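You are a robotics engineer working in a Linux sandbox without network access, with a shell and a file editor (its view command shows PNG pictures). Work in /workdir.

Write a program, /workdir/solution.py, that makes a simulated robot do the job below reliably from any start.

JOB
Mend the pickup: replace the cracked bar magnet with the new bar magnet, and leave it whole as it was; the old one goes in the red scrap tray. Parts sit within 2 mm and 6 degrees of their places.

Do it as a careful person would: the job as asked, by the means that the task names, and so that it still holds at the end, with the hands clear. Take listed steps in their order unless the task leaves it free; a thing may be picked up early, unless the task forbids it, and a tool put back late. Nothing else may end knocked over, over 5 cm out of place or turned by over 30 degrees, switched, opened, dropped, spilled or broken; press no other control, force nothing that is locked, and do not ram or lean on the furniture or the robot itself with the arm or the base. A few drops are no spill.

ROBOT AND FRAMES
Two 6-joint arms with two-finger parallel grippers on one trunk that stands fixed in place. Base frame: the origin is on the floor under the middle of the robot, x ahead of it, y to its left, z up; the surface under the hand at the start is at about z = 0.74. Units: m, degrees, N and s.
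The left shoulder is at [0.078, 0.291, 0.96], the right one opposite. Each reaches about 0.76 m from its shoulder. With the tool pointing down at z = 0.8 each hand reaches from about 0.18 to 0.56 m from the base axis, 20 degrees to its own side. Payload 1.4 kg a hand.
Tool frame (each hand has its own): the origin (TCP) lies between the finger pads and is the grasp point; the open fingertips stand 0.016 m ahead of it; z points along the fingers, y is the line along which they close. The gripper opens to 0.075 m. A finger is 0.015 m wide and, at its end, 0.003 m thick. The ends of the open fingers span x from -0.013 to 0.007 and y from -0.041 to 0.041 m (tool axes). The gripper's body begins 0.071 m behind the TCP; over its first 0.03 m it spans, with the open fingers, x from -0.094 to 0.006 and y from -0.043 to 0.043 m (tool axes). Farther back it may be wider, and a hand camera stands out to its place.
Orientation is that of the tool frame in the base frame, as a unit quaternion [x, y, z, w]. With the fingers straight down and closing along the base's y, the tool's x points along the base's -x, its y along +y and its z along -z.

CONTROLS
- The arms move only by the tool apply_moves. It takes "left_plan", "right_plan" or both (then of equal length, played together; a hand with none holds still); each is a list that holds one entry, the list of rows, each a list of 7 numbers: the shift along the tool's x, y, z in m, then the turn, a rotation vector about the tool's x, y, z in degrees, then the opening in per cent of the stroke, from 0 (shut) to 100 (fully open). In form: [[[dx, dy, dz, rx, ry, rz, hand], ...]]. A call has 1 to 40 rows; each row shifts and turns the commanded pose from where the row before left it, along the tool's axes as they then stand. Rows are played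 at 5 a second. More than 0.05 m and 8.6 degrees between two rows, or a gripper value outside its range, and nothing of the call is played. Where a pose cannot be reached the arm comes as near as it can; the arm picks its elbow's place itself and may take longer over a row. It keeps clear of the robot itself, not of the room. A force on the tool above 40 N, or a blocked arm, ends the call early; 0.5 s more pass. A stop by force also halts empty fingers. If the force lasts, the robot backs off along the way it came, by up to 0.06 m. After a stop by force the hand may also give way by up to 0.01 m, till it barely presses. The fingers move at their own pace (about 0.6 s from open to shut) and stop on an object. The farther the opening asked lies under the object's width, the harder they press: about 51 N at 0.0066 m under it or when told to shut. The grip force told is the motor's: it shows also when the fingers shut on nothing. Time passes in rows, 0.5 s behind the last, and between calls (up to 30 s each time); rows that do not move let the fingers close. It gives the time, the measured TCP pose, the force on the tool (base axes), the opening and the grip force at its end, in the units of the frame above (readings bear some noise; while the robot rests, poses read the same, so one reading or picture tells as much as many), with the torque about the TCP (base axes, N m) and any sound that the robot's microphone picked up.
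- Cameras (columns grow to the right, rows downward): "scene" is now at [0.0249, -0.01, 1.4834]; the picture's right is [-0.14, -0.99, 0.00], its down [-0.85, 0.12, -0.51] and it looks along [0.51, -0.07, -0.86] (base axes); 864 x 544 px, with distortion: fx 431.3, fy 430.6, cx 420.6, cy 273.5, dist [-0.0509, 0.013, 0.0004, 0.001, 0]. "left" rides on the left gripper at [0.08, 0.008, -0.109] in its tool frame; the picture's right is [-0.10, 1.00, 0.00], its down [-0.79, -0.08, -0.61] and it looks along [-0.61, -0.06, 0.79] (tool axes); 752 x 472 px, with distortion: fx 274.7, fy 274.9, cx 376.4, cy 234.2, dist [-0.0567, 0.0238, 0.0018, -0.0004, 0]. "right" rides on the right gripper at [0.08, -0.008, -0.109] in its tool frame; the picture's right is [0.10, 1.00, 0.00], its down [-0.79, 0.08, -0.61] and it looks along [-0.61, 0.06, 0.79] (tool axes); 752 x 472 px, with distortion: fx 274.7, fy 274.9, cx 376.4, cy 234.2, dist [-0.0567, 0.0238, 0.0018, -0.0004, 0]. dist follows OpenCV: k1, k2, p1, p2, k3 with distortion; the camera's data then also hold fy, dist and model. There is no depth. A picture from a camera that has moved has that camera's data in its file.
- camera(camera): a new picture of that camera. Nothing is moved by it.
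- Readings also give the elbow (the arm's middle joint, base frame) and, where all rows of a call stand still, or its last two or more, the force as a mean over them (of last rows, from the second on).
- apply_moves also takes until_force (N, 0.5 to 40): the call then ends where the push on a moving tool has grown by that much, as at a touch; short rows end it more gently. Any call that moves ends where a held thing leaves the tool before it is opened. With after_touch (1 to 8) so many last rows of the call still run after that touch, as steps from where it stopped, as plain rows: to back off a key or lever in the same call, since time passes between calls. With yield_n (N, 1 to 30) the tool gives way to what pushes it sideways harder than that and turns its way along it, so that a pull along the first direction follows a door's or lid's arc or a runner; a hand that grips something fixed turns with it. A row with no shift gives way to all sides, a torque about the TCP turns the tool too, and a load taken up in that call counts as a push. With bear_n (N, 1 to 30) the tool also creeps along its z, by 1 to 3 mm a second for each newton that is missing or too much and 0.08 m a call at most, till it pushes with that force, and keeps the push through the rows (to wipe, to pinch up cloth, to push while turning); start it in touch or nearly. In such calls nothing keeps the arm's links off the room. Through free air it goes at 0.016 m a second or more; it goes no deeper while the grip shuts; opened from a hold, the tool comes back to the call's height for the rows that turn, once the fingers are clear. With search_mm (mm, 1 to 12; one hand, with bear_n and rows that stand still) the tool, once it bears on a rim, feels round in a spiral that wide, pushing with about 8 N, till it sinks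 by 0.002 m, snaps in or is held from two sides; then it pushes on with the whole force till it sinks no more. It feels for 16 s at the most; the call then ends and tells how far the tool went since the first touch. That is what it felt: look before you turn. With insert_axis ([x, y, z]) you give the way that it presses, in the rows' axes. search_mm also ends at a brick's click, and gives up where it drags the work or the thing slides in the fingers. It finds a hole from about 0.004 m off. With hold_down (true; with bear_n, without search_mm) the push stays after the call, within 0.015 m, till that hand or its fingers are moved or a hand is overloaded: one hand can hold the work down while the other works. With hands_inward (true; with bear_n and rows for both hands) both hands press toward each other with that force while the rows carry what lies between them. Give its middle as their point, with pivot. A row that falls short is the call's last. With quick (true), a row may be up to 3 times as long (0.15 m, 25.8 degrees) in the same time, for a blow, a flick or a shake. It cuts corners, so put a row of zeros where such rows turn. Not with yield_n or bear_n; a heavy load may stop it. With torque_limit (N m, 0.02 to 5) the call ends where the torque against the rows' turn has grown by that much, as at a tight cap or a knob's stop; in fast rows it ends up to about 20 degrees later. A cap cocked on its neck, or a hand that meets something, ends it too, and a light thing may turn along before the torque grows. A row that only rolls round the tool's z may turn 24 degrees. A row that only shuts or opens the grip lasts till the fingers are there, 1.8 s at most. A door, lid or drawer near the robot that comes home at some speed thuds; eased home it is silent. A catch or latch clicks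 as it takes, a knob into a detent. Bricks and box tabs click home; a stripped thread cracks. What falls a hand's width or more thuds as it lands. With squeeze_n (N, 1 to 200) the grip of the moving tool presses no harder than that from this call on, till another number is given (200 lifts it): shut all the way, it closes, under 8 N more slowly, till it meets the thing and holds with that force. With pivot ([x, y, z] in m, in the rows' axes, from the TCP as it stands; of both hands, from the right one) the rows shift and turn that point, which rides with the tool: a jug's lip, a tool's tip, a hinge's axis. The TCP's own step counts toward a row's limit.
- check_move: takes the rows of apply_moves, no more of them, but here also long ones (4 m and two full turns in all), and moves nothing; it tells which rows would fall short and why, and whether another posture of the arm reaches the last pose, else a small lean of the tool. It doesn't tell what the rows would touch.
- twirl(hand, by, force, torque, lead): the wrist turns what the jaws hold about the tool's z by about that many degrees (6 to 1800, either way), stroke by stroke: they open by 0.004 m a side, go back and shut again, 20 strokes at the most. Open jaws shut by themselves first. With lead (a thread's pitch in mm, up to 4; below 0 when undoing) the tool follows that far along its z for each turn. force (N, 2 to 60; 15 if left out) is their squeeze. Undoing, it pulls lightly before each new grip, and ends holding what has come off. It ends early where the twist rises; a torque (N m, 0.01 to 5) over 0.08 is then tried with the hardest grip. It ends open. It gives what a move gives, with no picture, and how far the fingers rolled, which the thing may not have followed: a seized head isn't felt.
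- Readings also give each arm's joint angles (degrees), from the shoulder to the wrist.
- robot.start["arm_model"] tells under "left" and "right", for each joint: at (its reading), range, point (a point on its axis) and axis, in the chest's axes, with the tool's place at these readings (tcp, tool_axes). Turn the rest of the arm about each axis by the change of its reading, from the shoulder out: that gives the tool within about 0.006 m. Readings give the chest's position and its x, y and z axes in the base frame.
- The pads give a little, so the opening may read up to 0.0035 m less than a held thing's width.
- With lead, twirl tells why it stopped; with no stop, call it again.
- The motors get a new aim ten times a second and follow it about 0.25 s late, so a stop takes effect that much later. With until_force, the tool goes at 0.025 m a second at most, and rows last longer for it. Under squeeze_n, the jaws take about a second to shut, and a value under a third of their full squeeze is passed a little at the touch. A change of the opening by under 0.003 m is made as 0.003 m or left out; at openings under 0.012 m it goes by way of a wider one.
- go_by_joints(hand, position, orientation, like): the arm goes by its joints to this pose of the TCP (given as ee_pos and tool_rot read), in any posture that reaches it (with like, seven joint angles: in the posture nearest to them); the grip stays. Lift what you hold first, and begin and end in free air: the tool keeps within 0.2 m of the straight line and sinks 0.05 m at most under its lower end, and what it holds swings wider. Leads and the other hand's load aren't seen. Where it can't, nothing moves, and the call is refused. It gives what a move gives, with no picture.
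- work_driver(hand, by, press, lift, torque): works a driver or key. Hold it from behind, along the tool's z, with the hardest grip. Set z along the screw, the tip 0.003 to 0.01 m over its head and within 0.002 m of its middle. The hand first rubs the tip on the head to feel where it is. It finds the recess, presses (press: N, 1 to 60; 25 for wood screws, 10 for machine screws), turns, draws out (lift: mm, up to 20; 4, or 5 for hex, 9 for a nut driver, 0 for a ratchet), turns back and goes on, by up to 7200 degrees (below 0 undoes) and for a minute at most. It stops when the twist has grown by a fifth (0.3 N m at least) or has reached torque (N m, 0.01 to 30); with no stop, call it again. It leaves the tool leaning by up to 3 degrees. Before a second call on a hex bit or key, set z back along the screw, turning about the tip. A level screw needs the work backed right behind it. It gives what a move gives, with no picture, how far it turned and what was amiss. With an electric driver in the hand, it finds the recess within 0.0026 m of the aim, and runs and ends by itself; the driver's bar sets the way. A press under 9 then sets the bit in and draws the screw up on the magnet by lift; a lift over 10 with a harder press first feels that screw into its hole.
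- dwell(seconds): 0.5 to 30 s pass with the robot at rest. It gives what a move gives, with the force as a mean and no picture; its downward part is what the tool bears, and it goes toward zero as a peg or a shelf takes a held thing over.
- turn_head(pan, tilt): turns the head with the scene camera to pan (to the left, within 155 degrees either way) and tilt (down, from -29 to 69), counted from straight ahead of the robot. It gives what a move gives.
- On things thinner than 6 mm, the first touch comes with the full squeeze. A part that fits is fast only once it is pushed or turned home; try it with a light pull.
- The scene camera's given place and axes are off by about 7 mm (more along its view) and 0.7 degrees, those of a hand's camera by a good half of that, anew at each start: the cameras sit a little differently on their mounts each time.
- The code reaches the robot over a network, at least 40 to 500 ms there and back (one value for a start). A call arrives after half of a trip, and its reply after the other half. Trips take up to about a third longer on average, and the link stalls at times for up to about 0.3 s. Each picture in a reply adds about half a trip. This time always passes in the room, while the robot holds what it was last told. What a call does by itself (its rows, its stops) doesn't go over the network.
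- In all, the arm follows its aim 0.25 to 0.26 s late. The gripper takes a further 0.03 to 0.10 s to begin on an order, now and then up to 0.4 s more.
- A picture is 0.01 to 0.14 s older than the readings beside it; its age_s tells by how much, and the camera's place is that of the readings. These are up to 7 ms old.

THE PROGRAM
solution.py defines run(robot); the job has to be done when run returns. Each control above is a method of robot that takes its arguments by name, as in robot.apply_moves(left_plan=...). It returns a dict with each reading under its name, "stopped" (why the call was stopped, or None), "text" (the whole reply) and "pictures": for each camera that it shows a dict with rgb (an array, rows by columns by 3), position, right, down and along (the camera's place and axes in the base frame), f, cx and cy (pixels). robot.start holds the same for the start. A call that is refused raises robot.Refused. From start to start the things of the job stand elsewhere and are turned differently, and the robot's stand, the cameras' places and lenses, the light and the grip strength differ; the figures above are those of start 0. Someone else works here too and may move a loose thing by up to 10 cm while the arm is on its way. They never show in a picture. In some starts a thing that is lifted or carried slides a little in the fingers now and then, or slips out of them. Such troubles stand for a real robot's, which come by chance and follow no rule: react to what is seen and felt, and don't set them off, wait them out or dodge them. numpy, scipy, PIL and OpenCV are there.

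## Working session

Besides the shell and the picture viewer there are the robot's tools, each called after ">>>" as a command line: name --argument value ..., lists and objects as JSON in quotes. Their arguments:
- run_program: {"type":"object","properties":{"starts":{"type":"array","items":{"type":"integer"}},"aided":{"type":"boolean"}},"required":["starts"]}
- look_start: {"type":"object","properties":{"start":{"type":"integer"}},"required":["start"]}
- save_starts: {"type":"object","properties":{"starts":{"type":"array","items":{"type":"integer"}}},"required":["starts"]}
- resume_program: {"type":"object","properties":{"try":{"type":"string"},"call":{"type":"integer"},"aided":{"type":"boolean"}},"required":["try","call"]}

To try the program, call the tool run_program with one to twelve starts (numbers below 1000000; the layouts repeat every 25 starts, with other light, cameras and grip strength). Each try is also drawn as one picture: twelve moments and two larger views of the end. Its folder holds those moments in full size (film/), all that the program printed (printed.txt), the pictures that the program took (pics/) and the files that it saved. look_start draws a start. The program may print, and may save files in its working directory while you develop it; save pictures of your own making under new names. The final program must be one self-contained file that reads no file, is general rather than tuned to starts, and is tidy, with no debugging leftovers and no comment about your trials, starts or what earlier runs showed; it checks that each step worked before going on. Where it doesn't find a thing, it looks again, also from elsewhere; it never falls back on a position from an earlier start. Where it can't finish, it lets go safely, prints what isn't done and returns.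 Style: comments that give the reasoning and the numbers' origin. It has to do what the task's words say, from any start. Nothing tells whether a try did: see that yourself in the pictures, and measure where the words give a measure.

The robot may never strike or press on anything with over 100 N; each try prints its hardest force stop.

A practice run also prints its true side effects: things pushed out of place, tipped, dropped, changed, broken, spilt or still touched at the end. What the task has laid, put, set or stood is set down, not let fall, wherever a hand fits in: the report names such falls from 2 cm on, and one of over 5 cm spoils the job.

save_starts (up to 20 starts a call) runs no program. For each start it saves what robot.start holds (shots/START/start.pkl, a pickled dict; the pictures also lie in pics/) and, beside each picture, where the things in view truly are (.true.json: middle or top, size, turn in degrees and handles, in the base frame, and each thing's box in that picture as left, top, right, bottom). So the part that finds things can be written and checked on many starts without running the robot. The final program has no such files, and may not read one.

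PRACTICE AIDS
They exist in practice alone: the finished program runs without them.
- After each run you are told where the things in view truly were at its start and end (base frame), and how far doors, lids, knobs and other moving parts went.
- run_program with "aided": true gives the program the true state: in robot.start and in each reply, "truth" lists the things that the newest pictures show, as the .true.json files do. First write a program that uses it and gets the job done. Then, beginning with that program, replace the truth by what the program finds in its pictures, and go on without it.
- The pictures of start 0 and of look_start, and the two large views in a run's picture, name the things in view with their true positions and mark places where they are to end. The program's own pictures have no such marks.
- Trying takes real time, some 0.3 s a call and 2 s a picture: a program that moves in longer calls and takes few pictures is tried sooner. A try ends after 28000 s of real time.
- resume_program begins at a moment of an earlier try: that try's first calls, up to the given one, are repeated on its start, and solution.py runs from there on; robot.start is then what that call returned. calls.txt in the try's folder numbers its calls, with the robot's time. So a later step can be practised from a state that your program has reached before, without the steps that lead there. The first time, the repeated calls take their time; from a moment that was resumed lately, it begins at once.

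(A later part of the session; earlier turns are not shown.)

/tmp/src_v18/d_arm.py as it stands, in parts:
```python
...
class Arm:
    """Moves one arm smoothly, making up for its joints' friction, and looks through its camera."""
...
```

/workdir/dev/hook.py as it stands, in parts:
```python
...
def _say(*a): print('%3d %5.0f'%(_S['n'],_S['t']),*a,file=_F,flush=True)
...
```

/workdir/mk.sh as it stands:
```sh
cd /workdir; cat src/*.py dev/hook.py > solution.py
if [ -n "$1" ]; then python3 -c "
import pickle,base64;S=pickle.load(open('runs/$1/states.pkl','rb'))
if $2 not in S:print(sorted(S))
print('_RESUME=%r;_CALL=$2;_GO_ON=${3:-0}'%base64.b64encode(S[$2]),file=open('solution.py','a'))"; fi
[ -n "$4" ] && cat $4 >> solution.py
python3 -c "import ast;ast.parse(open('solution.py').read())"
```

>>> run_program --starts '[100,102,104,105,106,107,108,109,110,111]' --aided true

```text
start 100: the program ran to its end; ended at 532 s after 277 calls; force stops 0; side effects: none; picture: runs/084_start100/film.png
truly, at the start (base frame, m): new bar magnet middle [0.382, 0.03, 0.743], turned 75.0 degrees; wound bobbin middle [0.495, 0.08, 0.782], turned -90.0 degrees; pickup cover middle [0.495, 0.08, 0.779], turned -90.0 degrees; red scrap tray top [0.505, -0.21, 0.744], turned -90.0 degrees; magnet rest middle [0.425, -0.09, 0.744], turned -90.0 degrees; red scrap tray middle [0.505, -0.21, 0.752], turned -90.0 degrees
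truly, at the end (base frame, m): wound bobbin middle [0.495, 0.081, 0.782], turned -90.0 degrees; pickup cover middle [0.495, 0.08, 0.779], turned -90.0 degrees; cracked bar magnet middle [0.507, -0.209, 0.747], turned -179.0 degrees; red scrap tray top [0.505, -0.21, 0.744], turned -90.0 degrees; red scrap tray middle [0.505, -0.21, 0.752], turned -90.0 degrees; magnet rest middle [0.425, -0.09, 0.744], turned -90.0 degrees
87 the held thing left the tool ( 
220 the held thing left the tool ( 
Done: the new magnet is in the pickup, and the cracked one is in the scrap tray.

start 102: the program ran to its end; ended at 776 s after 364 calls; force stops 0; side effects: none; picture: runs/084_start102/film.png
truly, at the start (base frame, m): new bar magnet middle [0.452, 0.205, 0.743], turned -75.0 degrees; wound bobbin middle [0.545, 0.13, 0.782], turned -90.0 degrees; pickup cover middle [0.545, 0.13, 0.779], turned -90.0 degrees; red scrap tray top [0.555, -0.16, 0.744], turned -90.0 degrees; magnet rest middle [0.475, -0.04, 0.744], turned -90.0 degrees; red scrap tray middle [0.555, -0.16, 0.752], turned -90.0 degrees; pickup leaflet middle [0.72, 0.269, 0.873], turned -83.0 degrees
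truly, at the end (base frame, m): new bar magnet middle [0.545, 0.131, 0.773], turned -89.0 degrees; wound bobbin middle [0.603, 0.121, 0.746], turned -94.0 degrees; pickup cover middle [0.416, 0.304, 0.751], turned -90.0 degrees; cracked bar magnet middle [0.556, -0.16, 0.747], turned 1.0 degrees; red scrap tray top [0.556, -0.16, 0.744], turned -90.0 degrees
51 the held thing left the tool ( 
241 the left arm does not reach [0 
287 the left hand does not see the 
312 the left hand does not see the 
337 neither hand can get at the bo 
340 the bobbin cannot be found 
346 neither hand can get at the bo 
350 the bobbin cannot be found 
352 the bobbin cannot be found 
357 the left hand does not see the 
357 neither hand can get at the bo 
360 the bobbin cannot be found 
362 the bobbin cannot be found 
364 the bobbin cannot be found 
Not finished: the pickup is not put together again; the bobbin cannot be found

start 104: the program ran to its end; ended at 835 s after 400 calls; force stops 0; side effects: none; picture: runs/084_start104/film.png
truly, at the start (base frame, m): new bar magnet middle [0.449, 0.122, 0.743], turned 120.0 degrees; wound bobbin middle [0.545, 0.18, 0.782], turned -90.0 degrees; pickup cover middle [0.545, 0.18, 0.779], turned -90.0 degrees; red scrap tray top [0.555, -0.11, 0.744], turned -90.0 degrees; magnet rest middle [0.475, 0.01, 0.744], turned -90.0 degrees; red scrap tray middle [0.555, -0.11, 0.752], turned -90.0 degrees
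truly, at the end (base frame, m): wound bobbin middle [0.546, 0.18, 0.782], turned -90.0 degrees; pickup cover middle [0.545, 0.18, 0.779], turned -90.0 degrees; cracked bar magnet middle [0.554, -0.106, 0.747], turned -3.0 degrees; red scrap tray top [0.559, -0.108, 0.744], turned -90.0 degrees
83 the held thing left the tool ( 
105 the right arm would be too str 
261 the held thing left the tool ( 
Done: the new magnet is in the pickup, and the cracked one is in the scrap tray.

start 105: the program ran to its end; ended at 742 s after 332 calls; force stops 0; side effects: none; picture: runs/084_start105/film.png
truly, at the start (base frame, m): new bar magnet middle [0.401, 0.052, 0.743], turned 112.0 degrees; wound bobbin middle [0.545, 0.18, 0.782], turned -90.0 degrees; pickup cover middle [0.545, 0.18, 0.779], turned -90.0 degrees; red scrap tray top [0.555, -0.11, 0.744], turned -90.0 degrees; magnet rest middle [0.475, 0.01, 0.744], turned -90.0 degrees; red scrap tray middle [0.555, -0.11, 0.752], turned -90.0 degrees; pickup leaflet middle [0.748, 0.276, 0.873], turned -90.0 degrees
truly, at the end (base frame, m): wound bobbin middle [0.544, 0.18, 0.782], turned -90.0 degrees; pickup cover middle [0.545, 0.18, 0.779], turned -90.0 degrees; cracked bar magnet middle [0.557, -0.107, 0.747], turned 0.0 degrees; red scrap tray top [0.555, -0.11, 0.744], turned -90.0 degrees
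29 the held thing left the tool ( 
54 the held thing left the tool ( 
Done: the new magnet is in the pickup, and the cracked one is in the scrap tray.

start 106: the program ran to its end; ended at 534 s after 286 calls; force stops 0; side effects: none; picture: runs/084_start106/film.png
truly, at the start (base frame, m): new bar magnet middle [0.35, 0.196, 0.743], turned 58.0 degrees; wound bobbin middle [0.495, 0.18, 0.782], turned -90.0 degrees; pickup cover middle [0.495, 0.18, 0.779], turned -90.0 degrees; red scrap tray top [0.505, -0.11, 0.744], turned -90.0 degrees; magnet rest middle [0.425, 0.01, 0.744], turned -90.0 degrees; red scrap tray middle [0.505, -0.11, 0.752], turned -90.0 degrees; pickup leaflet middle [0.66, 0.283, 0.873], turned -94.0 degrees
truly, at the end (base frame, m): wound bobbin middle [0.494, 0.18, 0.782], turned -90.0 degrees; pickup cover middle [0.495, 0.18, 0.779], turned -90.0 degrees; cracked bar magnet middle [0.511, -0.106, 0.747], turned 180.0 degrees; red scrap tray top [0.505, -0.11, 0.744], turned -90.0 degrees; red scrap tray middle [0.505, -0.11, 0.752], turned -90.0 degrees
138 the held thing left the tool ( 
Done: the new magnet is in the pickup, and the cracked one is in the scrap tray.

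start 107: the program ran to its end; ended at 743 s after 353 calls; force stops 0; side effects: none; picture: runs/084_start107/film.png
truly, at the start (base frame, m): new bar magnet middle [0.359, -0.141, 0.743], turned -127.0 degrees; wound bobbin middle [0.495, 0.08, 0.782], turned -90.0 degrees; pickup cover middle [0.495, 0.08, 0.779], turned -90.0 degrees; red scrap tray top [0.505, -0.21, 0.744], turned -90.0 degrees; magnet rest middle [0.425, -0.09, 0.744], turned -90.0 degrees; red scrap tray middle [0.505, -0.21, 0.752], turned -90.0 degrees; pickup leaflet middle [0.658, 0.256, 0.873], turned -85.0 degrees
truly, at the end (base frame, m): wound bobbin middle [0.495, 0.08, 0.782], turned -89.0 degrees; pickup cover middle [0.495, 0.08, 0.779], turned -89.0 degrees; cracked bar magnet middle [0.508, -0.209, 0.747], turned -179.0 degrees; red scrap tray top [0.509, -0.211, 0.744], turned -90.0 degrees; red scrap tray middle [0.509, -0.211, 0.752], turned -90.0 degrees; magnet rest middle [0.425, -0.09, 0.744], turned -90.0 degrees
29 the held thing left the tool ( 
152 the held thing left the tool ( 
Done: the new magnet is in the pickup, and the cracked one is in the scrap tray.

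start 108: the program ran to its end; ended at 581 s after 277 calls; force stops 0; side effects: none; picture: runs/084_start108/film.png
truly, at the start (base frame, m): new bar magnet middle [0.544, 0.181, 0.743], turned 138.0 degrees; wound bobbin middle [0.495, 0.08, 0.782], turned -90.0 degrees; pickup cover middle [0.495, 0.08, 0.779], turned -90.0 degrees; red scrap tray top [0.505, -0.21, 0.744], turned -90.0 degrees; magnet rest middle [0.425, -0.09, 0.744], turned -90.0 degrees; red scrap tray middle [0.505, -0.21, 0.752], turned -90.0 degrees; pickup leaflet middle [0.695, 0.213, 0.873], turned -89.0 degrees
truly, at the end (base frame, m): wound bobbin middle [0.495, 0.081, 0.782], turned -91.0 degrees; pickup cover middle [0.495, 0.08, 0.779], turned -90.0 degrees; cracked bar magnet middle [0.497, -0.163, 0.747], turned 18.0 degrees; red scrap tray top [0.505, -0.21, 0.744], turned -90.0 degrees; red scrap tray middle [0.505, -0.21, 0.752], turned -90.0 degrees; magnet rest middle [0.425, -0.09, 0.744], turned -90.0 degrees
94 the held thing left the tool ( 
120 the held thing left the tool ( 
223 the held thing left the tool ( 
Done: the new magnet is in the pickup, and the cracked one is in the scrap tray.

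start 109: the program ran to its end; ended at 567 s after 287 calls; force stops 0; side effects: none; picture: runs/084_start109/film.png
truly, at the start (base frame, m): new bar magnet middle [0.54, 0.029, 0.743], turned 33.0 degrees; wound bobbin middle [0.495, 0.13, 0.782], turned -90.0 degrees; pickup cover middle [0.495, 0.13, 0.779], turned -90.0 degrees; red scrap tray top [0.505, -0.16, 0.744], turned -90.0 degrees; magnet rest middle [0.425, -0.04, 0.744], turned -90.0 degrees; red scrap tray middle [0.505, -0.16, 0.752], turned -90.0 degrees; pickup leaflet middle [0.684, 0.294, 0.873], turned -92.0 degrees
truly, at the end (base frame, m): wound bobbin middle [0.495, 0.13, 0.782], turned -90.0 degrees; pickup cover middle [0.495, 0.13, 0.779], turned -90.0 degrees; cracked bar magnet middle [0.514, -0.156, 0.747], turned 1.0 degrees; red scrap tray top [0.507, -0.159, 0.744], turned -90.0 degrees; red scrap tray middle [0.507, -0.159, 0.752], turned -90.0 degrees
54 the held thing left the tool ( 
Done: the new magnet is in the pickup, and the cracked one is in the scrap tray.

start 110: the program ran to its end; ended at 901 s after 451 calls; force stops 0; side effects: none; picture: runs/084_start110/film.png
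truly, at the start (base frame, m): new bar magnet middle [0.453, 0.052, 0.743], turned -169.0 degrees; wound bobbin middle [0.545, 0.13, 0.782], turned -90.0 degrees; pickup cover middle [0.545, 0.13, 0.779], turned -90.0 degrees; red scrap tray top [0.555, -0.16, 0.744], turned -90.0 degrees; magnet rest middle [0.475, -0.04, 0.744], turned -90.0 degrees; red scrap tray middle [0.555, -0.16, 0.752], turned -90.0 degrees
truly, at the end (base frame, m): wound bobbin middle [0.545, 0.13, 0.782], turned -91.0 degrees; pickup cover middle [0.545, 0.13, 0.779], turned -90.0 degrees; cracked bar magnet middle [0.556, -0.159, 0.747], turned 0.0 degrees; red scrap tray top [0.555, -0.16, 0.744], turned -90.0 degrees
128 the held thing left the tool ( 
221 the held thing left the tool ( 
299 the held thing left the tool ( 
Done: the new magnet is in the pickup, and the cracked one is in the scrap tray.

start 111: the program ran to its end; ended at 963 s after 341 calls; force stops 0; side effects: none; picture: runs/084_start111/film.png
truly, at the start (base frame, m): new bar magnet middle [0.358, 0.087, 0.743], turned 107.0 degrees; wound bobbin middle [0.495, 0.18, 0.782], turned -90.0 degrees; pickup cover middle [0.495, 0.18, 0.779], turned -90.0 degrees; red scrap tray top [0.505, -0.11, 0.744], turned -90.0 degrees; magnet rest middle [0.425, 0.01, 0.744], turned -90.0 degrees; red scrap tray middle [0.505, -0.11, 0.752], turned -90.0 degrees; pickup leaflet middle [0.637, 0.329, 0.873], turned -87.0 degrees
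truly, at the end (base frame, m): new bar magnet middle [0.494, 0.181, 0.773], turned 90.0 degrees; wound bobbin middle [0.537, 0.219, 0.759], turned -88.0 degrees; pickup cover middle [0.402, 0.358, 0.751], turned -90.0 degrees; cracked bar magnet middle [0.508, -0.109, 0.747], turned 1.0 degrees; red scrap tray top [0.505, -0.11, 0.744], turned -90.0 degrees; pickup leaflet middle [0.637, 0.329, 0.873], turned -87.0 degrees
108 the held thing left the tool ( 
166 the held thing left the tool ( 
230 the held thing left the tool ( 
240 neither hand can get at the bo 
250 neither hand can get at the bo 
259 neither hand can get at the bo 
268 neither hand can get at the bo 
283 neither hand can get at the bo 
292 neither hand can get at the bo 
301 neither hand can get at the bo 
316 neither hand can get at the bo 
331 neither hand can get at the bo 
340 neither hand can get at the bo 
Not finished: the pickup is not put together again; neither hand can get at the bobbin
```

```bash
cd /workdir && for s in 102 111; do echo == $s; grep -a "INSPECT\|MADE OUT\|TROUBLE\|PICK\|TRANSFER\|ODD .\|LAY\|heard\|LANDED\|DRAG\|FAKE" runs/084_start$s/log.txt | cut -c1-170 | head -48; done
```

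```text
== 102
  4    11 TRANSFER cover -> table
  4    11 PICK cover left lean 10 ends False off 0 way 0 at 556.2 138.7 768.0  -0.0  -0.0 -90.3
 21    45     heard: pop
 22    45 LAY 430.0 320.0 740.0  -0.0  -0.0 -90.3
 32    65 TRANSFER bobbin -> table
 32    65 PICK bobbin left lean 15 ends False off 0 way 0 at 556.2 138.7 776.0  -0.0  -0.0 -90.3
 50    89 LAY 510.0 300.0 740.0  -0.0  -0.0 -90.3
 51    95 FAKE SLIP bobbin 121
 51    95 TROUBLE the held thing left the tool (fake)
 57   107 ODD bobbin TRUE 517.0 231.0 z 15.0 yaw -92.0 tilt 13.0
 57   107 INSPECT bobbin 535.0 239.6 740.0   0.0   0.0 -82.7
 60   120 MADE OUT bobbin merit 0.77 way 0 528.6 239.1 748.8  -9.7  -8.6 -91.3 TRUE 517.0 231.0 z 15.0 yaw -92.0 tilt 13.0
 60   120 TRANSFER bobbin -> table
 60   120 PICK bobbin left lean 10 ends False off 0 way 0 at 528.6 239.1 748.8  -9.7  -8.6 -91.3
 79   158 LAY 510.0 300.0 740.0  -0.0  -0.0 -91.6
 89   174 TRANSFER cracked magnet -> tray
 89   174 PICK cracked magnet left lean 10 ends False off 0 way 0 at 556.2 138.7 769.5  -0.0  -0.0 -90.3
103   209 LAY 440.0  60.0 740.0   0.0   0.0   0.0
113   229 TRANSFER cracked magnet -> tray
113   229 PICK cracked magnet right lean 30 ends False off 0 way 0 at 444.0  57.6 740.0   0.0   0.0  -0.5
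130   266 LAY 562.9 -150.9 744.0   0.0   0.0  -0.5
144   292 TRANSFER new magnet -> pickup
144   292 PICK new magnet left lean 10 ends False off 0 way 0 at 463.4 214.9 740.0   0.0   0.0 -75.6
185   356   LANDED  -0.5   0.3   0.7  -1.2   0.4   0.4 TRUE 545.0 130.0 z 33.0 yaw -90.0 tilt 2.0
189   362 TRANSFER bobbin -> pickup
189   362 PICK bobbin left lean 10 ends False off 0 way 0 at 504.9 301.7 740.0  -0.0  -0.0 -91.0
230   420   LANDED   0.6   0.6   2.8  -0.8   1.0  -0.0 TRUE 546.0 130.0 z 45.0 yaw -90.0 tilt 1.0
235   428 INSPECT bobbin 556.2 138.7 776.0  -0.0  -0.0 -90.3
238   436 MADE OUT bobbin merit 0.61 way 0 614.7 132.4 740.0  -0.0  -0.0 -90.8 TRUE 603.0 124.0 z 6.0 yaw -91.0 tilt 0.0
238   436 TRANSFER bobbin -> pickup
238   436 DRAG bobbin left lean 25 by   9.4 -23.2   0.0   0.0   0.0   0.0
241   450 TROUBLE the left arm does not reach [0.614 0.135 0.769]
246   462 TRANSFER bobbin -> pickup
246   462 DRAG bobbin left lean 35 by   9.4 -23.2   0.0   0.0   0.0   0.0
262   498 INSPECT bobbin 622.9 111.4 740.0   0.0   0.0 -88.9
265   502 MADE OUT bobbin merit 0.45 way 1 615.8 129.1 740.0  -0.0  -0.0 -90.8 TRUE 603.0 121.0 z 6.0 yaw -94.0 tilt 0.0
268   509 MADE OUT bobbin merit 0.52 way 0 619.3 129.9 740.0  -0.0  -0.0 -95.4 TRUE 603.0 121.0 z 6.0 yaw -94.0 tilt 0.0
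268   509 TRANSFER bobbin -> upright
268   509 DRAG bobbin left lean 45 by   9.4 -23.2   0.0   0.0   0.0   0.0
287   544 TROUBLE the left hand does not see the bobbin where it was
292   556 INSPECT bobbin 613.9 129.8 740.0  -0.0  -0.0 -95.3
295   572 MADE OUT bobbin merit 0.64 way 2 631.4 115.7 740.0  -0.0  -0.0 -95.0 TRUE 603.0 121.0 z 6.0 yaw -94.0 tilt 0.0
295   572 TRANSFER bobbin -> upright
295   572 DRAG bobbin left lean 45 by  -9.4  23.2   0.0   0.0   0.0   0.0
312   602 TROUBLE the left hand does not see the bobbin where it was
318   618 INSPECT bobbin 613.9 129.8 740.0  -0.0  -0.0 -95.3
321   632 MADE OUT bobbin merit 0.70 way 2 630.2 119.4 740.0  -0.0  -0.0 -95.0 TRUE 603.0 121.0 z 6.0 yaw -94.0 tilt 0.0
321   632 TRANSFER bobbin -> upright
== 111
  4    11 TRANSFER cover -> table
  4    11 PICK cover left lean 10 ends False off 0 way 0 at 503.8 181.0 768.0  -0.0  -0.0 -90.1
 22    50     heard: pop
 23    50 LAY 410.0 360.0 740.0  -0.0  -0.0 -90.1
 34    73 TRANSFER bobbin -> table
 34    73 PICK bobbin left lean 10 ends False off 0 way 0 at 503.8 181.0 776.0  -0.0  -0.0 -90.1
 51    99 LAY 410.0 240.0 740.0  -0.0  -0.0 -90.1
 62   121 TRANSFER cracked magnet -> tray
 62   121 PICK cracked magnet left lean 10 ends False off 0 way 0 at 503.8 181.0 769.5  -0.0  -0.0 -90.1
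 78   157 LAY 410.0 150.0 740.0   0.0   0.0  45.0
 88   181 TRANSFER cracked magnet -> tray
 88   181 PICK cracked magnet right lean 30 ends False off 0 way 0 at 408.3 149.2 740.0   0.0   0.0  44.1
106   223 LAY 513.4 -111.0 744.0   0.0   0.0   0.3
108   231 FAKE SLIP cracked magnet 152
108   231 TROUBLE the held thing left the tool (fake)
112   241 INSPECT cracked magnet 451.3  54.9 740.0   0.0   0.0  26.0
115   256 MADE OUT cracked magnet merit 0.99 way 0 451.5  57.0 740.0  -0.0  -0.0 -154.1 TRUE 442.0 54.0 z 3.0 yaw 27.0 tilt 0.0
115   256 TRANSFER cracked magnet -> tray
115   256 PICK cracked magnet right lean 25 ends False off 0 way 0 at 451.5  57.0 740.0   0.0   0.0  25.9
132   308 LAY 513.3 -111.0 744.0   0.0   0.0   0.3
146   336 TRANSFER new magnet -> pickup
146   336 PICK new magnet left lean 10 ends False off 0 way 0 at 364.7  87.5 740.0   0.0   0.0 -72.9
166   383 FAKE SLIP new magnet 62
166   383 TROUBLE the held thing left the tool (fake)
172   395 INSPECT new magnet 396.1  98.7 740.0   0.0   0.0 -77.0
175   410 MADE OUT new magnet merit 0.88 way 0 397.9 101.5 740.0   0.0   0.0 -76.7 TRUE 389.0 98.0 z 3.0 yaw 104.0 tilt 0.0
175   410 TRANSFER new magnet -> pickup
175   410 PICK new magnet left lean 15 ends False off 0 way 0 at 397.9 101.5 740.0   0.0   0.0 -76.7
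205   463   LANDED  -0.5  -0.7  -0.5  -0.2  -0.1   0.3 TRUE 494.0 181.0 z 33.0 yaw 90.0 tilt 1.0
209   469 TRANSFER bobbin -> pickup
209   469 PICK bobbin left lean 10 ends False off 0 way 0 at 409.0 241.4 740.0   0.0   0.0 -89.1
230   511 FAKE SLIP bobbin 119
230   511 TROUBLE the held thing left the tool (fake)
234   520 ODD bobbin TRUE 537.0 219.0 z 19.0 yaw -88.0 tilt 32.0
234   520 INSPECT bobbin 514.9 180.6 740.0   0.0   0.0 -89.9
237   534 MADE OUT bobbin merit 0.44 way 2 545.5 197.3 751.5 -29.8  29.3 -87.3 TRUE 537.0 219.0 z 19.0 yaw -88.0 tilt 32.0
240   543 MADE OUT bobbin merit 0.62 way 2 547.6 220.8 748.7 -28.2  28.3 -85.5 TRUE 537.0 219.0 z 19.0 yaw -88.0 tilt 32.0
240   543 TRANSFER bobbin -> table
240   543 TROUBLE neither hand can get at the bobbin
247   572 ODD bobbin TRUE 537.0 219.0 z 19.0 yaw -88.0 tilt 32.0
247   572 INSPECT bobbin 547.6 220.8 748.7 -28.2  28.3 -85.5
250   586 MADE OUT bobbin merit 0.70 way 2 546.8 219.8 748.9 -28.4  28.2 -85.4 TRUE 537.0 219.0 z 19.0 yaw -88.0 tilt 32.0
250   586 TRANSFER bobbin -> table
250   586 TROUBLE neither hand can get at the bobbin
253   599 ODD bobbin TRUE 537.0 219.0 z 19.0 yaw -88.0 tilt 32.0
253   599 INSPECT bobbin 812.5 -100.8 740.0   0.0   0.0 -88.3
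256   612 MADE OUT bobbin merit 0.68 way 2 546.8 219.8 748.9 -28.2  28.3 -85.2 TRUE 537.0 219.0 z 19.0 yaw -88.0 tilt 32.0
259   624 MADE OUT bobbin merit 0.70 way 0 543.2 216.1 749.3 -30.7  29.3 -84.5 TRUE 537.0 219.0 z 19.0 yaw -88.0 tilt 32.0
```

```bash
cd /workdir && awk '$1>=205 && $1<=238' runs/084_start102/log.txt | cut -c1-230; python3 dev/ov.py 084_start102 3 1.5 $(awk '$1>=218 && $1<=238 && /camera/{printf "%s ",$1}' runs/084_start102/calls.txt)
```

```text
205   387     move    0.0   0.0  20.0 |   0.0  -0.0  -0.0  left   0.0  -0.1   2.8 |  -0.1   0.7   0.1  F   0.5  -0.1  -1.8
206   387 INSERT
206   387   travel left err   6.2  18.8  -0.2   0.3   3.6   4.1
210   396       see P1      0.82   3.6  -2.0   1.9  -0.0  -1.6  -0.3
213   400     nudge   0.1  -0.2  -4.0 |  -0.8  -0.1  -0.3  left  -2.5   0.5  -4.5 |  -0.7   0.3   0.0  F   1.3  -2.0   0.0
215   403     nudge  -3.7   0.8  -7.5 |  -0.6   0.4   0.0  left   3.8   1.5  11.0 |  -1.0  -0.9   0.5  F   4.1  -1.6  -0.2
217   405     nudge   6.0  -2.1  19.0 |  -1.2  -1.0   0.2  left  -2.9   1.4 -13.7 |  -0.5   1.1   0.2  F   0.5  -0.6  -0.8
219   407     nudge   1.5   0.0  -4.0 |  -0.2   1.1   0.3  left   3.5  -4.4   8.3 |  -0.5   0.5  -0.2  F   1.7  -0.6  -0.2
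221   410     nudge  -2.9   0.9  -9.0 |  -0.6   0.3   0.0  left   1.0  -0.6   3.7 |  -0.9  -0.7   0.0  F   3.4  -1.4  -0.7
223   412     nudge   4.1  -1.9  11.6 |  -1.0  -0.8   0.0  left  -2.2   0.3  -3.9 |  -0.5   0.8  -0.1  F   0.2  -0.1  -0.1
225   414     nudge  -4.5   1.1  -9.0 |  -0.3   0.9   0.0  left   3.1   1.8   4.6 |  -0.7  -0.7   0.5  F  -0.1   0.7  -1.0
226   414   steer -2.0 0.2 h13 y0.3 | 0.4 0.3 h14 y-0.0 | 2.2 0.2 h-5 y-0.2 | -3.2 -0.5 h28 y-0.3 | -1.1 -0.0 h15 y-0.0 | 0.7 0.6 h2 y-0.0 | 0.6 0.4 h18 y-0.0 | -0.0 0.4 h5 y0.0  m0.76 tilt   0.9   0.7 elbow 44
227   416     nudge  -4.3   0.9  -9.8 |  -0.9  -0.7  -0.0  left  -1.9   1.0   1.1 |  -1.0  -1.1   0.0  F   4.7  -0.3  -1.0
228   418     nudge   0.2   0.3  -3.4 |  -1.0  -1.1   0.0  left  -0.8   0.6  -2.9 |  -0.9  -0.9   0.0  F  -1.9   0.7  -1.3
229   420     nudge  -0.8   0.6  -7.4 |  -0.9  -0.9   0.0  left  -1.4   0.4  -8.3 |  -0.9  -0.9   0.0  F   0.7  -0.2  -0.8
230   420       see P1      0.76  -0.4   0.5  -0.6  -0.0  -0.1   0.0
230   420   LANDED   0.6   0.6   2.8  -0.8   1.0  -0.0 TRUE 546.0 130.0 z 45.0 yaw -90.0 tilt 1.0
232   424   grip 43.1 -> 43.5
234   428     move    0.2  -0.0  31.3 |  -0.0   0.0  -0.0  left  -7.3   2.7 -22.0 |   0.8   2.5  -0.0  F  -1.2   0.5  -0.7
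235   428       see P2      0.76  -1.6   0.8   1.6  -0.4   0.5   0.1
235   428   in seat bobbin 0.18
235   428 INSPECT bobbin 556.2 138.7 776.0  -0.0  -0.0 -90.3
235   428   travel left err   6.0  18.8  -3.3   1.9   3.2   4.4
237   436   grip 75.0 -> 74.6
238   436       see board   0.74  -8.8  -3.8   0.8   0.8   1.7   0.3
238   436   in seat bobbin 0.27
238   436 MADE OUT bobbin merit 0.61 way 0 614.7 132.4 740.0  -0.0  -0.0 -90.8 TRUE 603.0 124.0 z 6.0 yaw -91.0 tilt 0.0
238   436 TRANSFER bobbin -> pickup
238   436 DRAG bobbin left lean 25 by   9.4 -23.2   0.0   0.0   0.0   0.0
```

View /workdir/pics/m1.png

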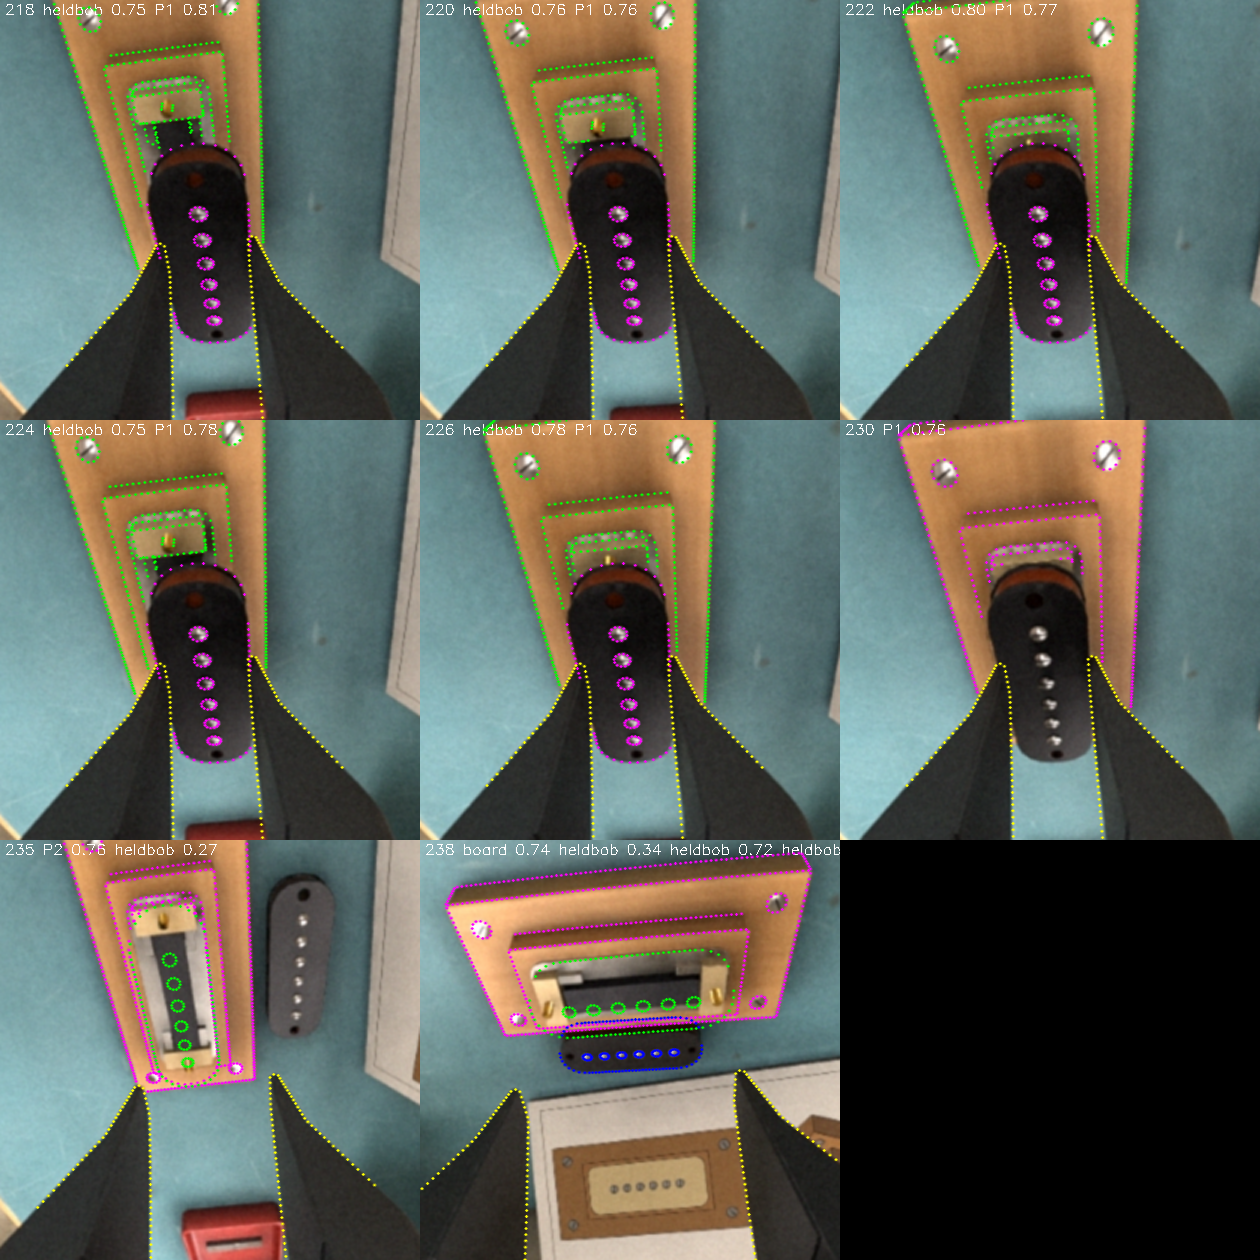

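```bash
cd /workdir && ls dev; cat > dev/jl.py <<'E'
_fo=Arm.follow
def _follow(A,w,contact=False):
    b=A.angles.copy();_fo(A,w,contact)
    f=lambda x:' '.join('%5.2f'%v for v in x)
    _say('   J want',f(w[-1]-b),'| got',f(A.angles-b),'| aim-q',f(A.aim-A.angles),'| lag',f(A.lag),'| slack',' '.join('%4.1f'%v for v in A.slack),'C'*contact)
Arm.follow=_follow
E
sh mk.sh 084_start102 206 0 dev/jl.py
```

```text
a1.py
b1.py
b2.py
b3.py
c1.py
c2.py
c3.pkl
c3.py
c4.py
c5.py
c6.py
c_pic_old.py
core0.py
d1.py
d10.py
d11.py
d12.py
d13.py
d14.py
d15.py
d16.py
d17.py
d18.py
d19.py
d2.py
d20.py
d21.py
d3.py
d4.py
d5.py
d6.py
d7.py
d8.py
d9.py
dd.py
dp.py
drops.pkl
e1.py
e2.py
e3.py
f1.py
fake.py
g1.py
g2.py
g3.py
g4.py
g5.py
g6.py
g7.py
g8.py
h1.py
h2.py
h3.py
h4.py
h5.py
hook.py
i1.py
i2.py
i3.py
i4.py
i5.py
i6.py
j1.py
j2.py
j3.py
j4.py
j5.py
j6.py
j7.py
j8.py
k4.py
kin.py
mont.py
mount0left.npy
mount0right.npy
mount11left.npy
mount1left.npy
mount24left.npy
mount2left.npy
mount3left.npy
mount4left.npy
mount5left.npy
mount6left.npy
mount8left.npy
mount8right.npy
mount9left.npy
mv.py
ov.py
p1.py
p2.py
p3.py
plansim.py
q1.py
q2.py
q3.py
q4.pkl
q4.py
q5.py
r1.py
r2.py
r3.py
raw.py
s1.py
s2.py
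s3.py
s4.py
s5.py
s6.py
s7.py
s8.py
sim.py
st.py
sub.py
t1.py
t10.py
t11.py
t12.py
t13.py
t2.py
t3.py
t4.py
t5.py
t6.py
t7.py
t8.py
t9.py
tr.py
u.py
v0.py
x_drop.py
```

>>> resume_program --try "runs/084_start102" --call 206 --aided true

```text
start 102: the program ran to its end; ended at 412 s after 16 calls; force stops 0; side effects: none; picture: runs/085_start102/film.png
truly, at the start (base frame, m): new bar magnet middle [0.452, 0.205, 0.743], turned -75.0 degrees; wound bobbin middle [0.545, 0.13, 0.782], turned -90.0 degrees; pickup cover middle [0.545, 0.13, 0.779], turned -90.0 degrees; red scrap tray top [0.555, -0.16, 0.744], turned -90.0 degrees; magnet rest middle [0.475, -0.04, 0.744], turned -90.0 degrees; red scrap tray middle [0.555, -0.16, 0.752], turned -90.0 degrees; pickup leaflet middle [0.72, 0.269, 0.873], turned -83.0 degrees
truly, at the end (base frame, m): wound bobbin middle [0.545, 0.13, 0.782], turned -91.0 degrees; pickup cover middle [0.416, 0.304, 0.751], turned -90.0 degrees; cracked bar magnet middle [0.556, -0.16, 0.747], turned 1.0 degrees; red scrap tray top [0.556, -0.16, 0.744], turned -90.0 degrees; magnet rest middle [0.475, -0.04, 0.744], turned -90.0 degrees; pickup leaflet middle [0.72, 0.269, 0.873], turned -83.0 degrees; red scrap tray middle [0.556, -0.16, 0.752], turned -90.0 degrees
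```

```bash
cd /workdir && cut -c1-230 runs/085_start102/log.txt; sed -n 226,236p runs/084_start102/calls.txt; grep -a "nudge\|move " runs/084_start102/log.txt | awk '$1>=21 && $1<=205' | cut -c1-120 | head -70
```

```text
206     0 INSERT
206     0   travel left err   6.2  18.8  -0.2   0.3   3.6   4.1
207   389    J want  0.00 -1.92 -1.07  2.99  0.00  0.00 | got -0.10 -1.58 -2.15  3.60 -0.02 -0.34 | aim-q  0.11 -2.00  0.12 -0.06  0.28  0.12 | lag  0.11 -2.00  0.12 -0.06  0.28  0.12 | slack -0.7 -1.0 -1.0  1.0  0.8 -1.0 
209   396    J want 18.93 20.84 -48.66 26.14  1.59 20.32 | got 19.16 20.50 -48.74 26.07  1.23 20.50 | aim-q  0.44  0.24  0.20  0.01  0.70  0.58 | lag  0.44  0.24  0.20  0.01  0.70  0.58 | slack  1.0  1.0 -1.0  1.0  1.0  1.0 
210   396       see P1      0.82   4.1  -2.1   1.8  -0.1  -1.7  -0.2
211   398    J want -0.65  0.24  2.44 -4.37 -1.35 -0.76 | got -0.76  1.27  2.42 -3.77 -0.80 -0.63 | aim-q -0.11 -0.79  0.81 -0.99 -0.56 -0.19 | lag -0.11 -0.79  0.81 -0.99 -0.56 -0.19 | slack -1.0  1.0  1.0 -1.0 -1.0 -1.0 
213   400    J want  0.00  0.00  0.91 -0.89  0.00  0.00 | got  0.03  0.16  1.01 -0.96  0.10  0.01 | aim-q -0.14 -0.95  0.71 -0.91 -0.66 -0.20 | lag -0.14 -0.95  0.71 -0.91 -0.66 -0.20 | slack -1.0  1.0  1.0 -1.0 -1.0 -1.0 
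213   400     nudge  -0.1   0.3  -4.0 |  -0.8   0.3  -0.0  left   0.7   0.0   1.8 |  -1.0   0.1  -0.0  F   2.3  -2.1  -0.3
214   400   steer -1.6 -0.2 h14 y0.0 | 0.6 0.0 h8 y0.0  m0.78 tilt   0.9   0.1 elbow 43
215   403    J want  0.00  0.00  2.95 -1.71  0.00  0.00 | got -0.06  0.22  3.15 -2.43 -0.33 -0.19 | aim-q -0.08 -1.17  0.51 -0.19 -0.33 -0.01 | lag -0.14 -0.95  0.71 -0.91 -0.66 -0.20 | slack -1.0  1.0  1.0 -1.0 -1.0 -1.0 C
215   403     nudge  -6.2   2.0 -13.2 |  -0.9  -0.1  -0.0  left  -1.5   0.6   2.8 |  -0.9  -1.1   0.1  F   2.9  -2.4  -1.0
216   405    J want  0.00  0.00  0.40 -0.62  0.00  0.00 | got -0.02 -0.59  1.28 -1.20 -0.26 -0.05 | aim-q -0.12 -0.36 -0.16 -0.33 -0.41 -0.15 | lag -0.14 -0.95  0.71 -0.91 -0.66 -0.20 | slack -1.0  1.0  1.0 -1.0 -1.0 -1.0 C
216   405     nudge   0.6  -0.1  -1.7 |  -0.9  -1.1   0.1  left   0.2   0.7  -1.2 |  -0.5  -0.6   0.1  F   2.6  -1.3   1.4
217   407    J want -0.08  0.00  1.32 -1.54  0.00  0.00 | got -0.02 -0.65  1.39 -1.14  0.05 -0.07 | aim-q -0.20 -0.29  0.64 -1.30 -0.71 -0.13 | lag -0.14 -0.95  0.71 -0.91 -0.66 -0.20 | slack -1.0  1.0  1.0 -1.0 -1.0 -1.0 C
217   407     nudge   0.2   0.7  -5.7 |  -0.5  -0.6   0.1  left   0.1   0.4  -5.3 |  -0.4  -0.2   0.2  F   2.4  -1.7   2.5
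218   407       see P1      0.77   0.0  -0.4  -1.0   0.1  -0.2  -0.0
218   407   LANDED   0.4   0.2   0.3  -0.3   0.6  -0.2 TRUE 545.0 130.0 z 42.0 yaw -90.0 tilt 0.0
219   409    J want  0.00  0.00  0.00  0.00  0.00  0.00 | got  0.03 -0.15  0.18 -0.06  0.10 -0.22 | aim-q -0.17 -0.80  0.53 -0.85 -0.76  0.02 | lag -0.14 -0.95  0.71 -0.91 -0.66 -0.20 | slack -1.0  1.0  1.0 -1.0 -1.0 -1.0 C
220   410   grip 43.1 -> 43.5
221   412    J want -0.00 -1.18 -4.87  6.05 -0.00 -0.00 | got -0.03 -2.98 -4.38  5.15 -0.20 -0.16 | aim-q -0.12 -1.04 -0.38  0.38 -0.46 -0.04 | lag -0.12 -1.04 -0.38  0.38 -0.46 -0.04 | slack -0.9 -1.0 -1.0  1.0 -1.0 -1.0 
221   412     move    0.1  -0.0  31.3 |   0.0  -0.0  -0.0  left  -5.2   2.4 -13.8 |   0.8   2.1   0.2  F  -1.9  -0.3  -0.9
222   412       see P2      0.74  -0.3  -0.3   1.5  -0.5   0.5   0.0
222   412   in seat bobbin 0.88
222   412 END cpu 2
226 414.2 s camera
227 416.3 s apply_moves
228 418.3 s apply_moves
229 420.3 s apply_moves
230 420.4 s camera
231 422.5 s apply_moves
232 423.5 s apply_moves
233 425.7 s apply_moves
234 427.8 s apply_moves
235 427.9 s camera
236 434.7 s apply_moves
 21    45     move    0.0   0.0  32.0 |   0.0  -0.0   0.0  left  -4.9   1.6  -6.4 |   0.4   1.6  -0.0  F  -1.2  -0.1  -2
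 26    55     nudge  -1.3   1.4  -3.9 |   0.4  -2.4   0.1  left   0.5  -0.9  -0.0 |   0.3  -2.0   0.1  F   0.4   0.0   0
 27    57     nudge   2.7  -0.8  -4.5 |   0.3  -2.0   0.1  left   0.8   1.1  -0.6 |   0.2  -0.9   0.0  F   1.1   0.3   2
 28    59     nudge   0.8   1.1  -5.1 |   0.2  -0.9   0.0  left   1.1  -0.8  -3.6 |   0.2  -0.1  -0.4  F   1.3  -0.7   6
 31    65     move    0.1   0.0  42.0 |   0.0  -0.0   0.0  left  -0.7  -0.2  -0.9 |  -0.1   0.6  -0.2  F   0.9  -0.9  -1
 38    76     nudge  -1.6   1.9  -9.0 |   0.3   0.5   0.2  left   4.1  -0.2  10.2 |  -0.1  -0.9   0.0  F   3.5  -1.0   0
 40    78     nudge  -4.7   2.0  -8.4 |  -0.2  -0.9   0.1  left  -0.2   0.0   1.5 |  -0.5  -1.9   0.1  F   0.2  -1.0   0
 42    81     nudge   1.6  -0.6  -3.6 |  -0.4  -1.9   0.1  left  -1.6  -0.1  -3.6 |  -0.2  -1.1   0.1  F   1.4   0.2   0
 44    83     nudge  -1.4   0.2  -3.6 |  -0.3  -1.2   0.1  left  -0.7   0.2  -0.0 |  -0.3  -1.4   0.2  F   2.3  -1.5  -0
 49    89     move    0.0   0.0  24.0 |   0.0  -0.0   0.0  left  -2.3   0.3  -5.9 |   0.3   1.0  -0.0  F   3.9  -1.2  -1
 54   100     move    0.0  -0.0  27.7 |  -0.0   0.0   0.0  left  -0.9   0.4  -2.1 |   0.1   0.4  -0.0  F   0.8  -1.1  -1
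 66   139     nudge  -3.5  -0.8  -9.0 |  -0.3  -1.4  -0.2  left   2.2   1.8   2.7 |  -0.3  -1.9   0.1  F   0.4   0.0   0
 68   142     nudge  -1.3  -0.8  -6.1 |  -0.0  -1.9  -0.1  left  -0.4   0.4   0.2 |  -0.0  -1.6   0.0  F   1.6  -0.5   1
 70   144     nudge  -4.9   0.7 -10.9 |   0.1  -1.6   0.0  left  -0.2  -2.3   0.9 |   0.1  -1.4  -0.2  F   0.7  -0.4   0
 71   146     nudge   2.0  -2.6  -3.6 |   0.1  -1.4  -0.2  left   0.3   0.1   1.1 |   0.0  -0.5  -0.3  F   1.2   0.3   0
 72   148     nudge   0.3   0.1  -3.4 |   0.0  -0.5  -0.3  left   0.1  -0.1  -0.3 |   0.0  -0.0  -0.1  F   0.8   1.2   0
 73   150     nudge   0.1  -0.1  -4.8 |   0.0  -0.0  -0.1  left  -0.6  -0.1  -1.0 |  -0.0   0.6  -0.2  F   2.3   0.4   2
 74   152     nudge  -0.6  -0.1  -5.5 |  -0.0   0.6  -0.2  left  -0.5   0.1  -5.4 |   0.1   1.2  -0.1  F   1.3   1.4   5
 78   158     move    0.0   0.0  20.0 |  -0.0  -0.0   0.0  left  -0.5   0.7  -0.3 |   0.2   0.6   0.2  F   0.7  -0.1  -1
 84   167     nudge   1.7   1.8  -4.9 |   0.3  -2.5   0.2  left   1.3  -1.1  -4.5 |   0.3  -2.3   0.1  F  -0.7   0.1   5
 85   169     nudge  -0.7  -1.1  -9.0 |   0.3  -2.3   0.1  left  -0.2   1.3  -8.9 |   0.1  -1.5   0.3  F   1.1   0.3   7
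 88   174     move    0.1  -0.0  31.3 |  -0.0   0.0   0.0  left  -3.5   0.1  -1.3 |  -0.0   1.0  -0.1  F   0.1   1.2  -1
 95   198     nudge  -1.5   0.5  -9.0 |   0.4   1.6   0.3  left   2.7  -0.3   7.2 |   0.4   0.4  -0.2  F   0.0  -0.2   1
 97   201     nudge  -7.4   2.8 -16.8 |   0.1   0.5  -0.0  left  -2.6   1.6  -1.8 |  -0.0   0.0  -0.0  F   0.9  -0.7   3
 98   203     nudge  -0.4   1.0  -6.3 |  -0.0   0.0  -0.0  left  -1.8  -1.1  -6.2 |   0.2   0.3  -0.4  F   3.2  -1.8   4
102   209     move    0.0   0.0  30.6 |  -0.0   0.0  -0.0  left  -1.8  -1.0   0.1 |   0.3   0.5  -0.1  F   0.2   0.0  -1
107   220     nudge   0.3  -1.9  -5.8 |  -1.0  -1.6  -0.5  left  -4.2   4.0  -3.4 |  -0.0   0.0   0.1  F   0.5   0.7   0
108   222     nudge  -2.3   2.7  -7.9 |  -0.0   0.0   0.1  left  -5.5   0.9  -1.3 |   0.2   0.9  -0.0  F  -0.1  -0.5   0
109   224     nudge  -5.5   0.9  -5.8 |   0.2   0.9  -0.0  left  -4.1   3.3  -5.1 |   0.4   1.1   0.2  F   1.1   0.6   4
112   229     move    0.0   0.2  25.6 |  -0.0  -0.0  -0.0  left  -5.5   2.5  -1.6 |   0.6   1.2   0.1  F   0.4   0.0  -1
120   254     nudge  -5.4  -4.2  -9.0 |   0.2   0.1  -0.1  left   1.4   1.8   2.5 |   0.9  -0.7   0.1  F  -0.2  -0.4   0
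122   256     nudge  -2.0  -1.4  -7.5 |   0.9  -0.7   0.1  left  -1.2  -1.3  -4.0 |   0.6  -0.6   0.0  F  -0.5  -0.7   0
124   258     nudge  -5.0  -4.5 -15.1 |   0.6  -0.6   0.1  left   0.6  -0.4  -0.4 |   0.7   0.0   0.1  F   0.0   0.4   4
125   260     nudge   2.3   1.2  -4.9 |   0.7   0.0   0.1  left   0.6   3.3  -4.5 |   0.3   1.1   0.4  F  -1.5   0.6   7
129   266     move    0.0   0.0  20.0 |  -0.0  -0.0  -0.0  left   0.2   2.1   5.1 |  -0.2   0.2   0.0  F  -0.3   0.4  -1
136   279     move   -0.4   1.4 -22.4 |  -0.2   3.1   0.1  left  -0.4   3.6   0.3 |   0.4   0.4   0.4  F  -1.6  -0.4  -0
138   283     nudge  -1.9  -3.8  -7.1 |   0.5  -2.2   0.0  left  -0.4   0.4  -1.2 |   0.6  -2.0   0.0  F  -0.3   0.2   1
139   286     nudge   1.7   1.0  -5.7 |   0.6  -2.0   0.0  left  -1.0   2.4   0.0 |   0.2  -0.5  -0.1  F   0.0   1.0   0
140   288     nudge  -1.0   2.4  -4.5 |   0.2  -0.5  -0.1  left  -2.6  -1.1  -4.2 |  -0.2   0.6  -0.3  F   0.7   0.3   3
143   292     move    0.0  -0.2  25.6 |  -0.0   0.0  -0.0  left  -0.5   0.5   0.7 |  -0.0  -0.1   0.1  F  -1.0  -0.5  -1
151   312     nudge  -3.3   1.1  -9.0 |  -0.4  -1.7   0.2  left  -2.1   0.6  -0.7 |  -0.3  -1.1   0.1  F   0.3  -0.8   0
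153   314     nudge  -5.5   1.0  -9.0 |  -0.3  -1.1   0.2  left  -0.7  -0.6   0.6 |  -0.4  -1.1   0.2  F   0.1  -0.6  -0
155   316     nudge  -6.7   0.9 -13.0 |  -0.4  -1.1   0.1  left   1.0   1.7   0.6 |  -0.1  -0.5   0.0  F   0.1   0.4   2
156   318     nudge   3.2   1.3  -3.9 |  -0.1  -0.5   0.0  left   2.4  -1.3  -3.4 |   0.1   0.6  -0.1  F   0.1  -1.6   6
160   324     move    0.0   0.0  20.0 |   0.0   0.0   0.0  left   0.3  -0.8   1.3 |  -0.1   0.3  -0.2  F  -0.2   0.2  -1
167   336     nudge  -2.6   1.9  -4.0 |   0.7   1.3   0.2  left   4.4  -3.8   8.5 |   0.1  -0.7  -0.2  F   0.4  -0.5   0
169   339     nudge   0.1   0.5  -4.0 |  -0.2  -0.5   0.2  left   0.0   0.3  -3.7 |  -0.2  -0.5   0.2  F  -1.7  -0.2  -0
171   341     nudge  -0.0   0.5  -4.0 |  -0.2  -0.6   0.2  left  -0.7   0.5  -0.1 |  -0.1  -0.4   0.1  F   1.2  -0.2   0
173   343     nudge  -1.1   0.8  -0.8 |  -0.2  -0.4   0.2  left  -0.6   0.5   1.8 |  -0.3  -0.5   0.3  F   2.1  -1.1   1
175   345     nudge  -1.3   0.6   0.0 |  -0.2  -0.6   0.1  left   2.3  -0.7   7.3 |  -0.4  -1.3   0.0  F   3.8  -1.6  -0
177   348     nudge   6.3  -2.2  17.5 |  -0.5  -1.4   0.1  left  -2.6   0.7 -10.4 |  -0.2   0.1   0.2  F   3.8  -1.3   0
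179   350     nudge   0.8  -0.3  -4.0 |   0.1   0.1   0.1  left   4.1  -1.6   7.5 |  -0.1  -0.6   0.1  F   2.3  -0.4  -0
181   352     nudge  -2.3   0.4  -6.7 |  -0.2  -0.6   0.1  left  -0.4  -0.5   1.1 |  -0.2  -1.1   0.0  F  -0.1   0.4  -0
183   354     nudge  -5.3   1.0 -10.6 |  -0.4  -1.1   0.1  left  -1.8   2.9  -1.6 |  -0.4  -1.5   0.1  F   4.2  -1.7   0
184   356     nudge   0.3   2.3  -6.1 |  -0.4  -1.5   0.1  left  -0.5  -0.4  -5.5 |  -0.4  -1.1  -0.4  F   1.8  -0.4   2
188   362     move    0.6   0.0  25.6 |   0.0   0.0  -0.0  left  -5.5   1.6 -13.5 |   0.4   1.8  -0.3  F  -0.6   0.3  -1
195   372     nudge  -5.2   1.0  -9.0 |   0.1  -1.3   0.0  left   0.7  -2.4  -0.4 |  -0.1  -2.0  -0.5  F   0.2   0.7   0
197   374     nudge  -2.9   0.0  -9.0 |  -0.4  -2.0  -0.1  left   0.8  -0.1   0.1 |  -0.4  -2.2  -0.1  F   2.0   0.1  -0
199   377     nudge  -5.1  -0.2 -13.0 |  -0.4  -2.3  -0.1  left   0.7   2.8   3.0 |  -0.4  -1.6   0.2  F   1.1  -0.1   1
200   378     nudge   2.9   2.9  -1.5 |  -0.4  -1.6   0.2  left   2.4   0.6  -1.2 |  -0.5  -1.3   0.1  F   1.0  -0.6   4
201   380     nudge   2.4   0.6  -5.7 |  -0.5  -1.3   0.1  left   2.7   0.6  -5.2 |  -0.6  -0.3   0.1  F  -0.1  -1.7   7
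205   387     move    0.0   0.0  20.0 |   0.0  -0.0  -0.0  left   0.0  -0.1   2.8 |  -0.1   0.7   0.1  F   0.5  -0.1  -1
```

```bash
cd /workdir && cat > solution.py <<'E'
import numpy as np
def run(robot):
    s=robot.start
    print(s['text'][:900])
    r=robot.camera(camera='left')
    T=r['truth'];T=T['things'] if isinstance(T,dict) else T
    print([(t['name'],t.get('centre'),t.get('tilt')) for t in T if 'bobbin' in t['name']])
E
```

```text
(no output)
```

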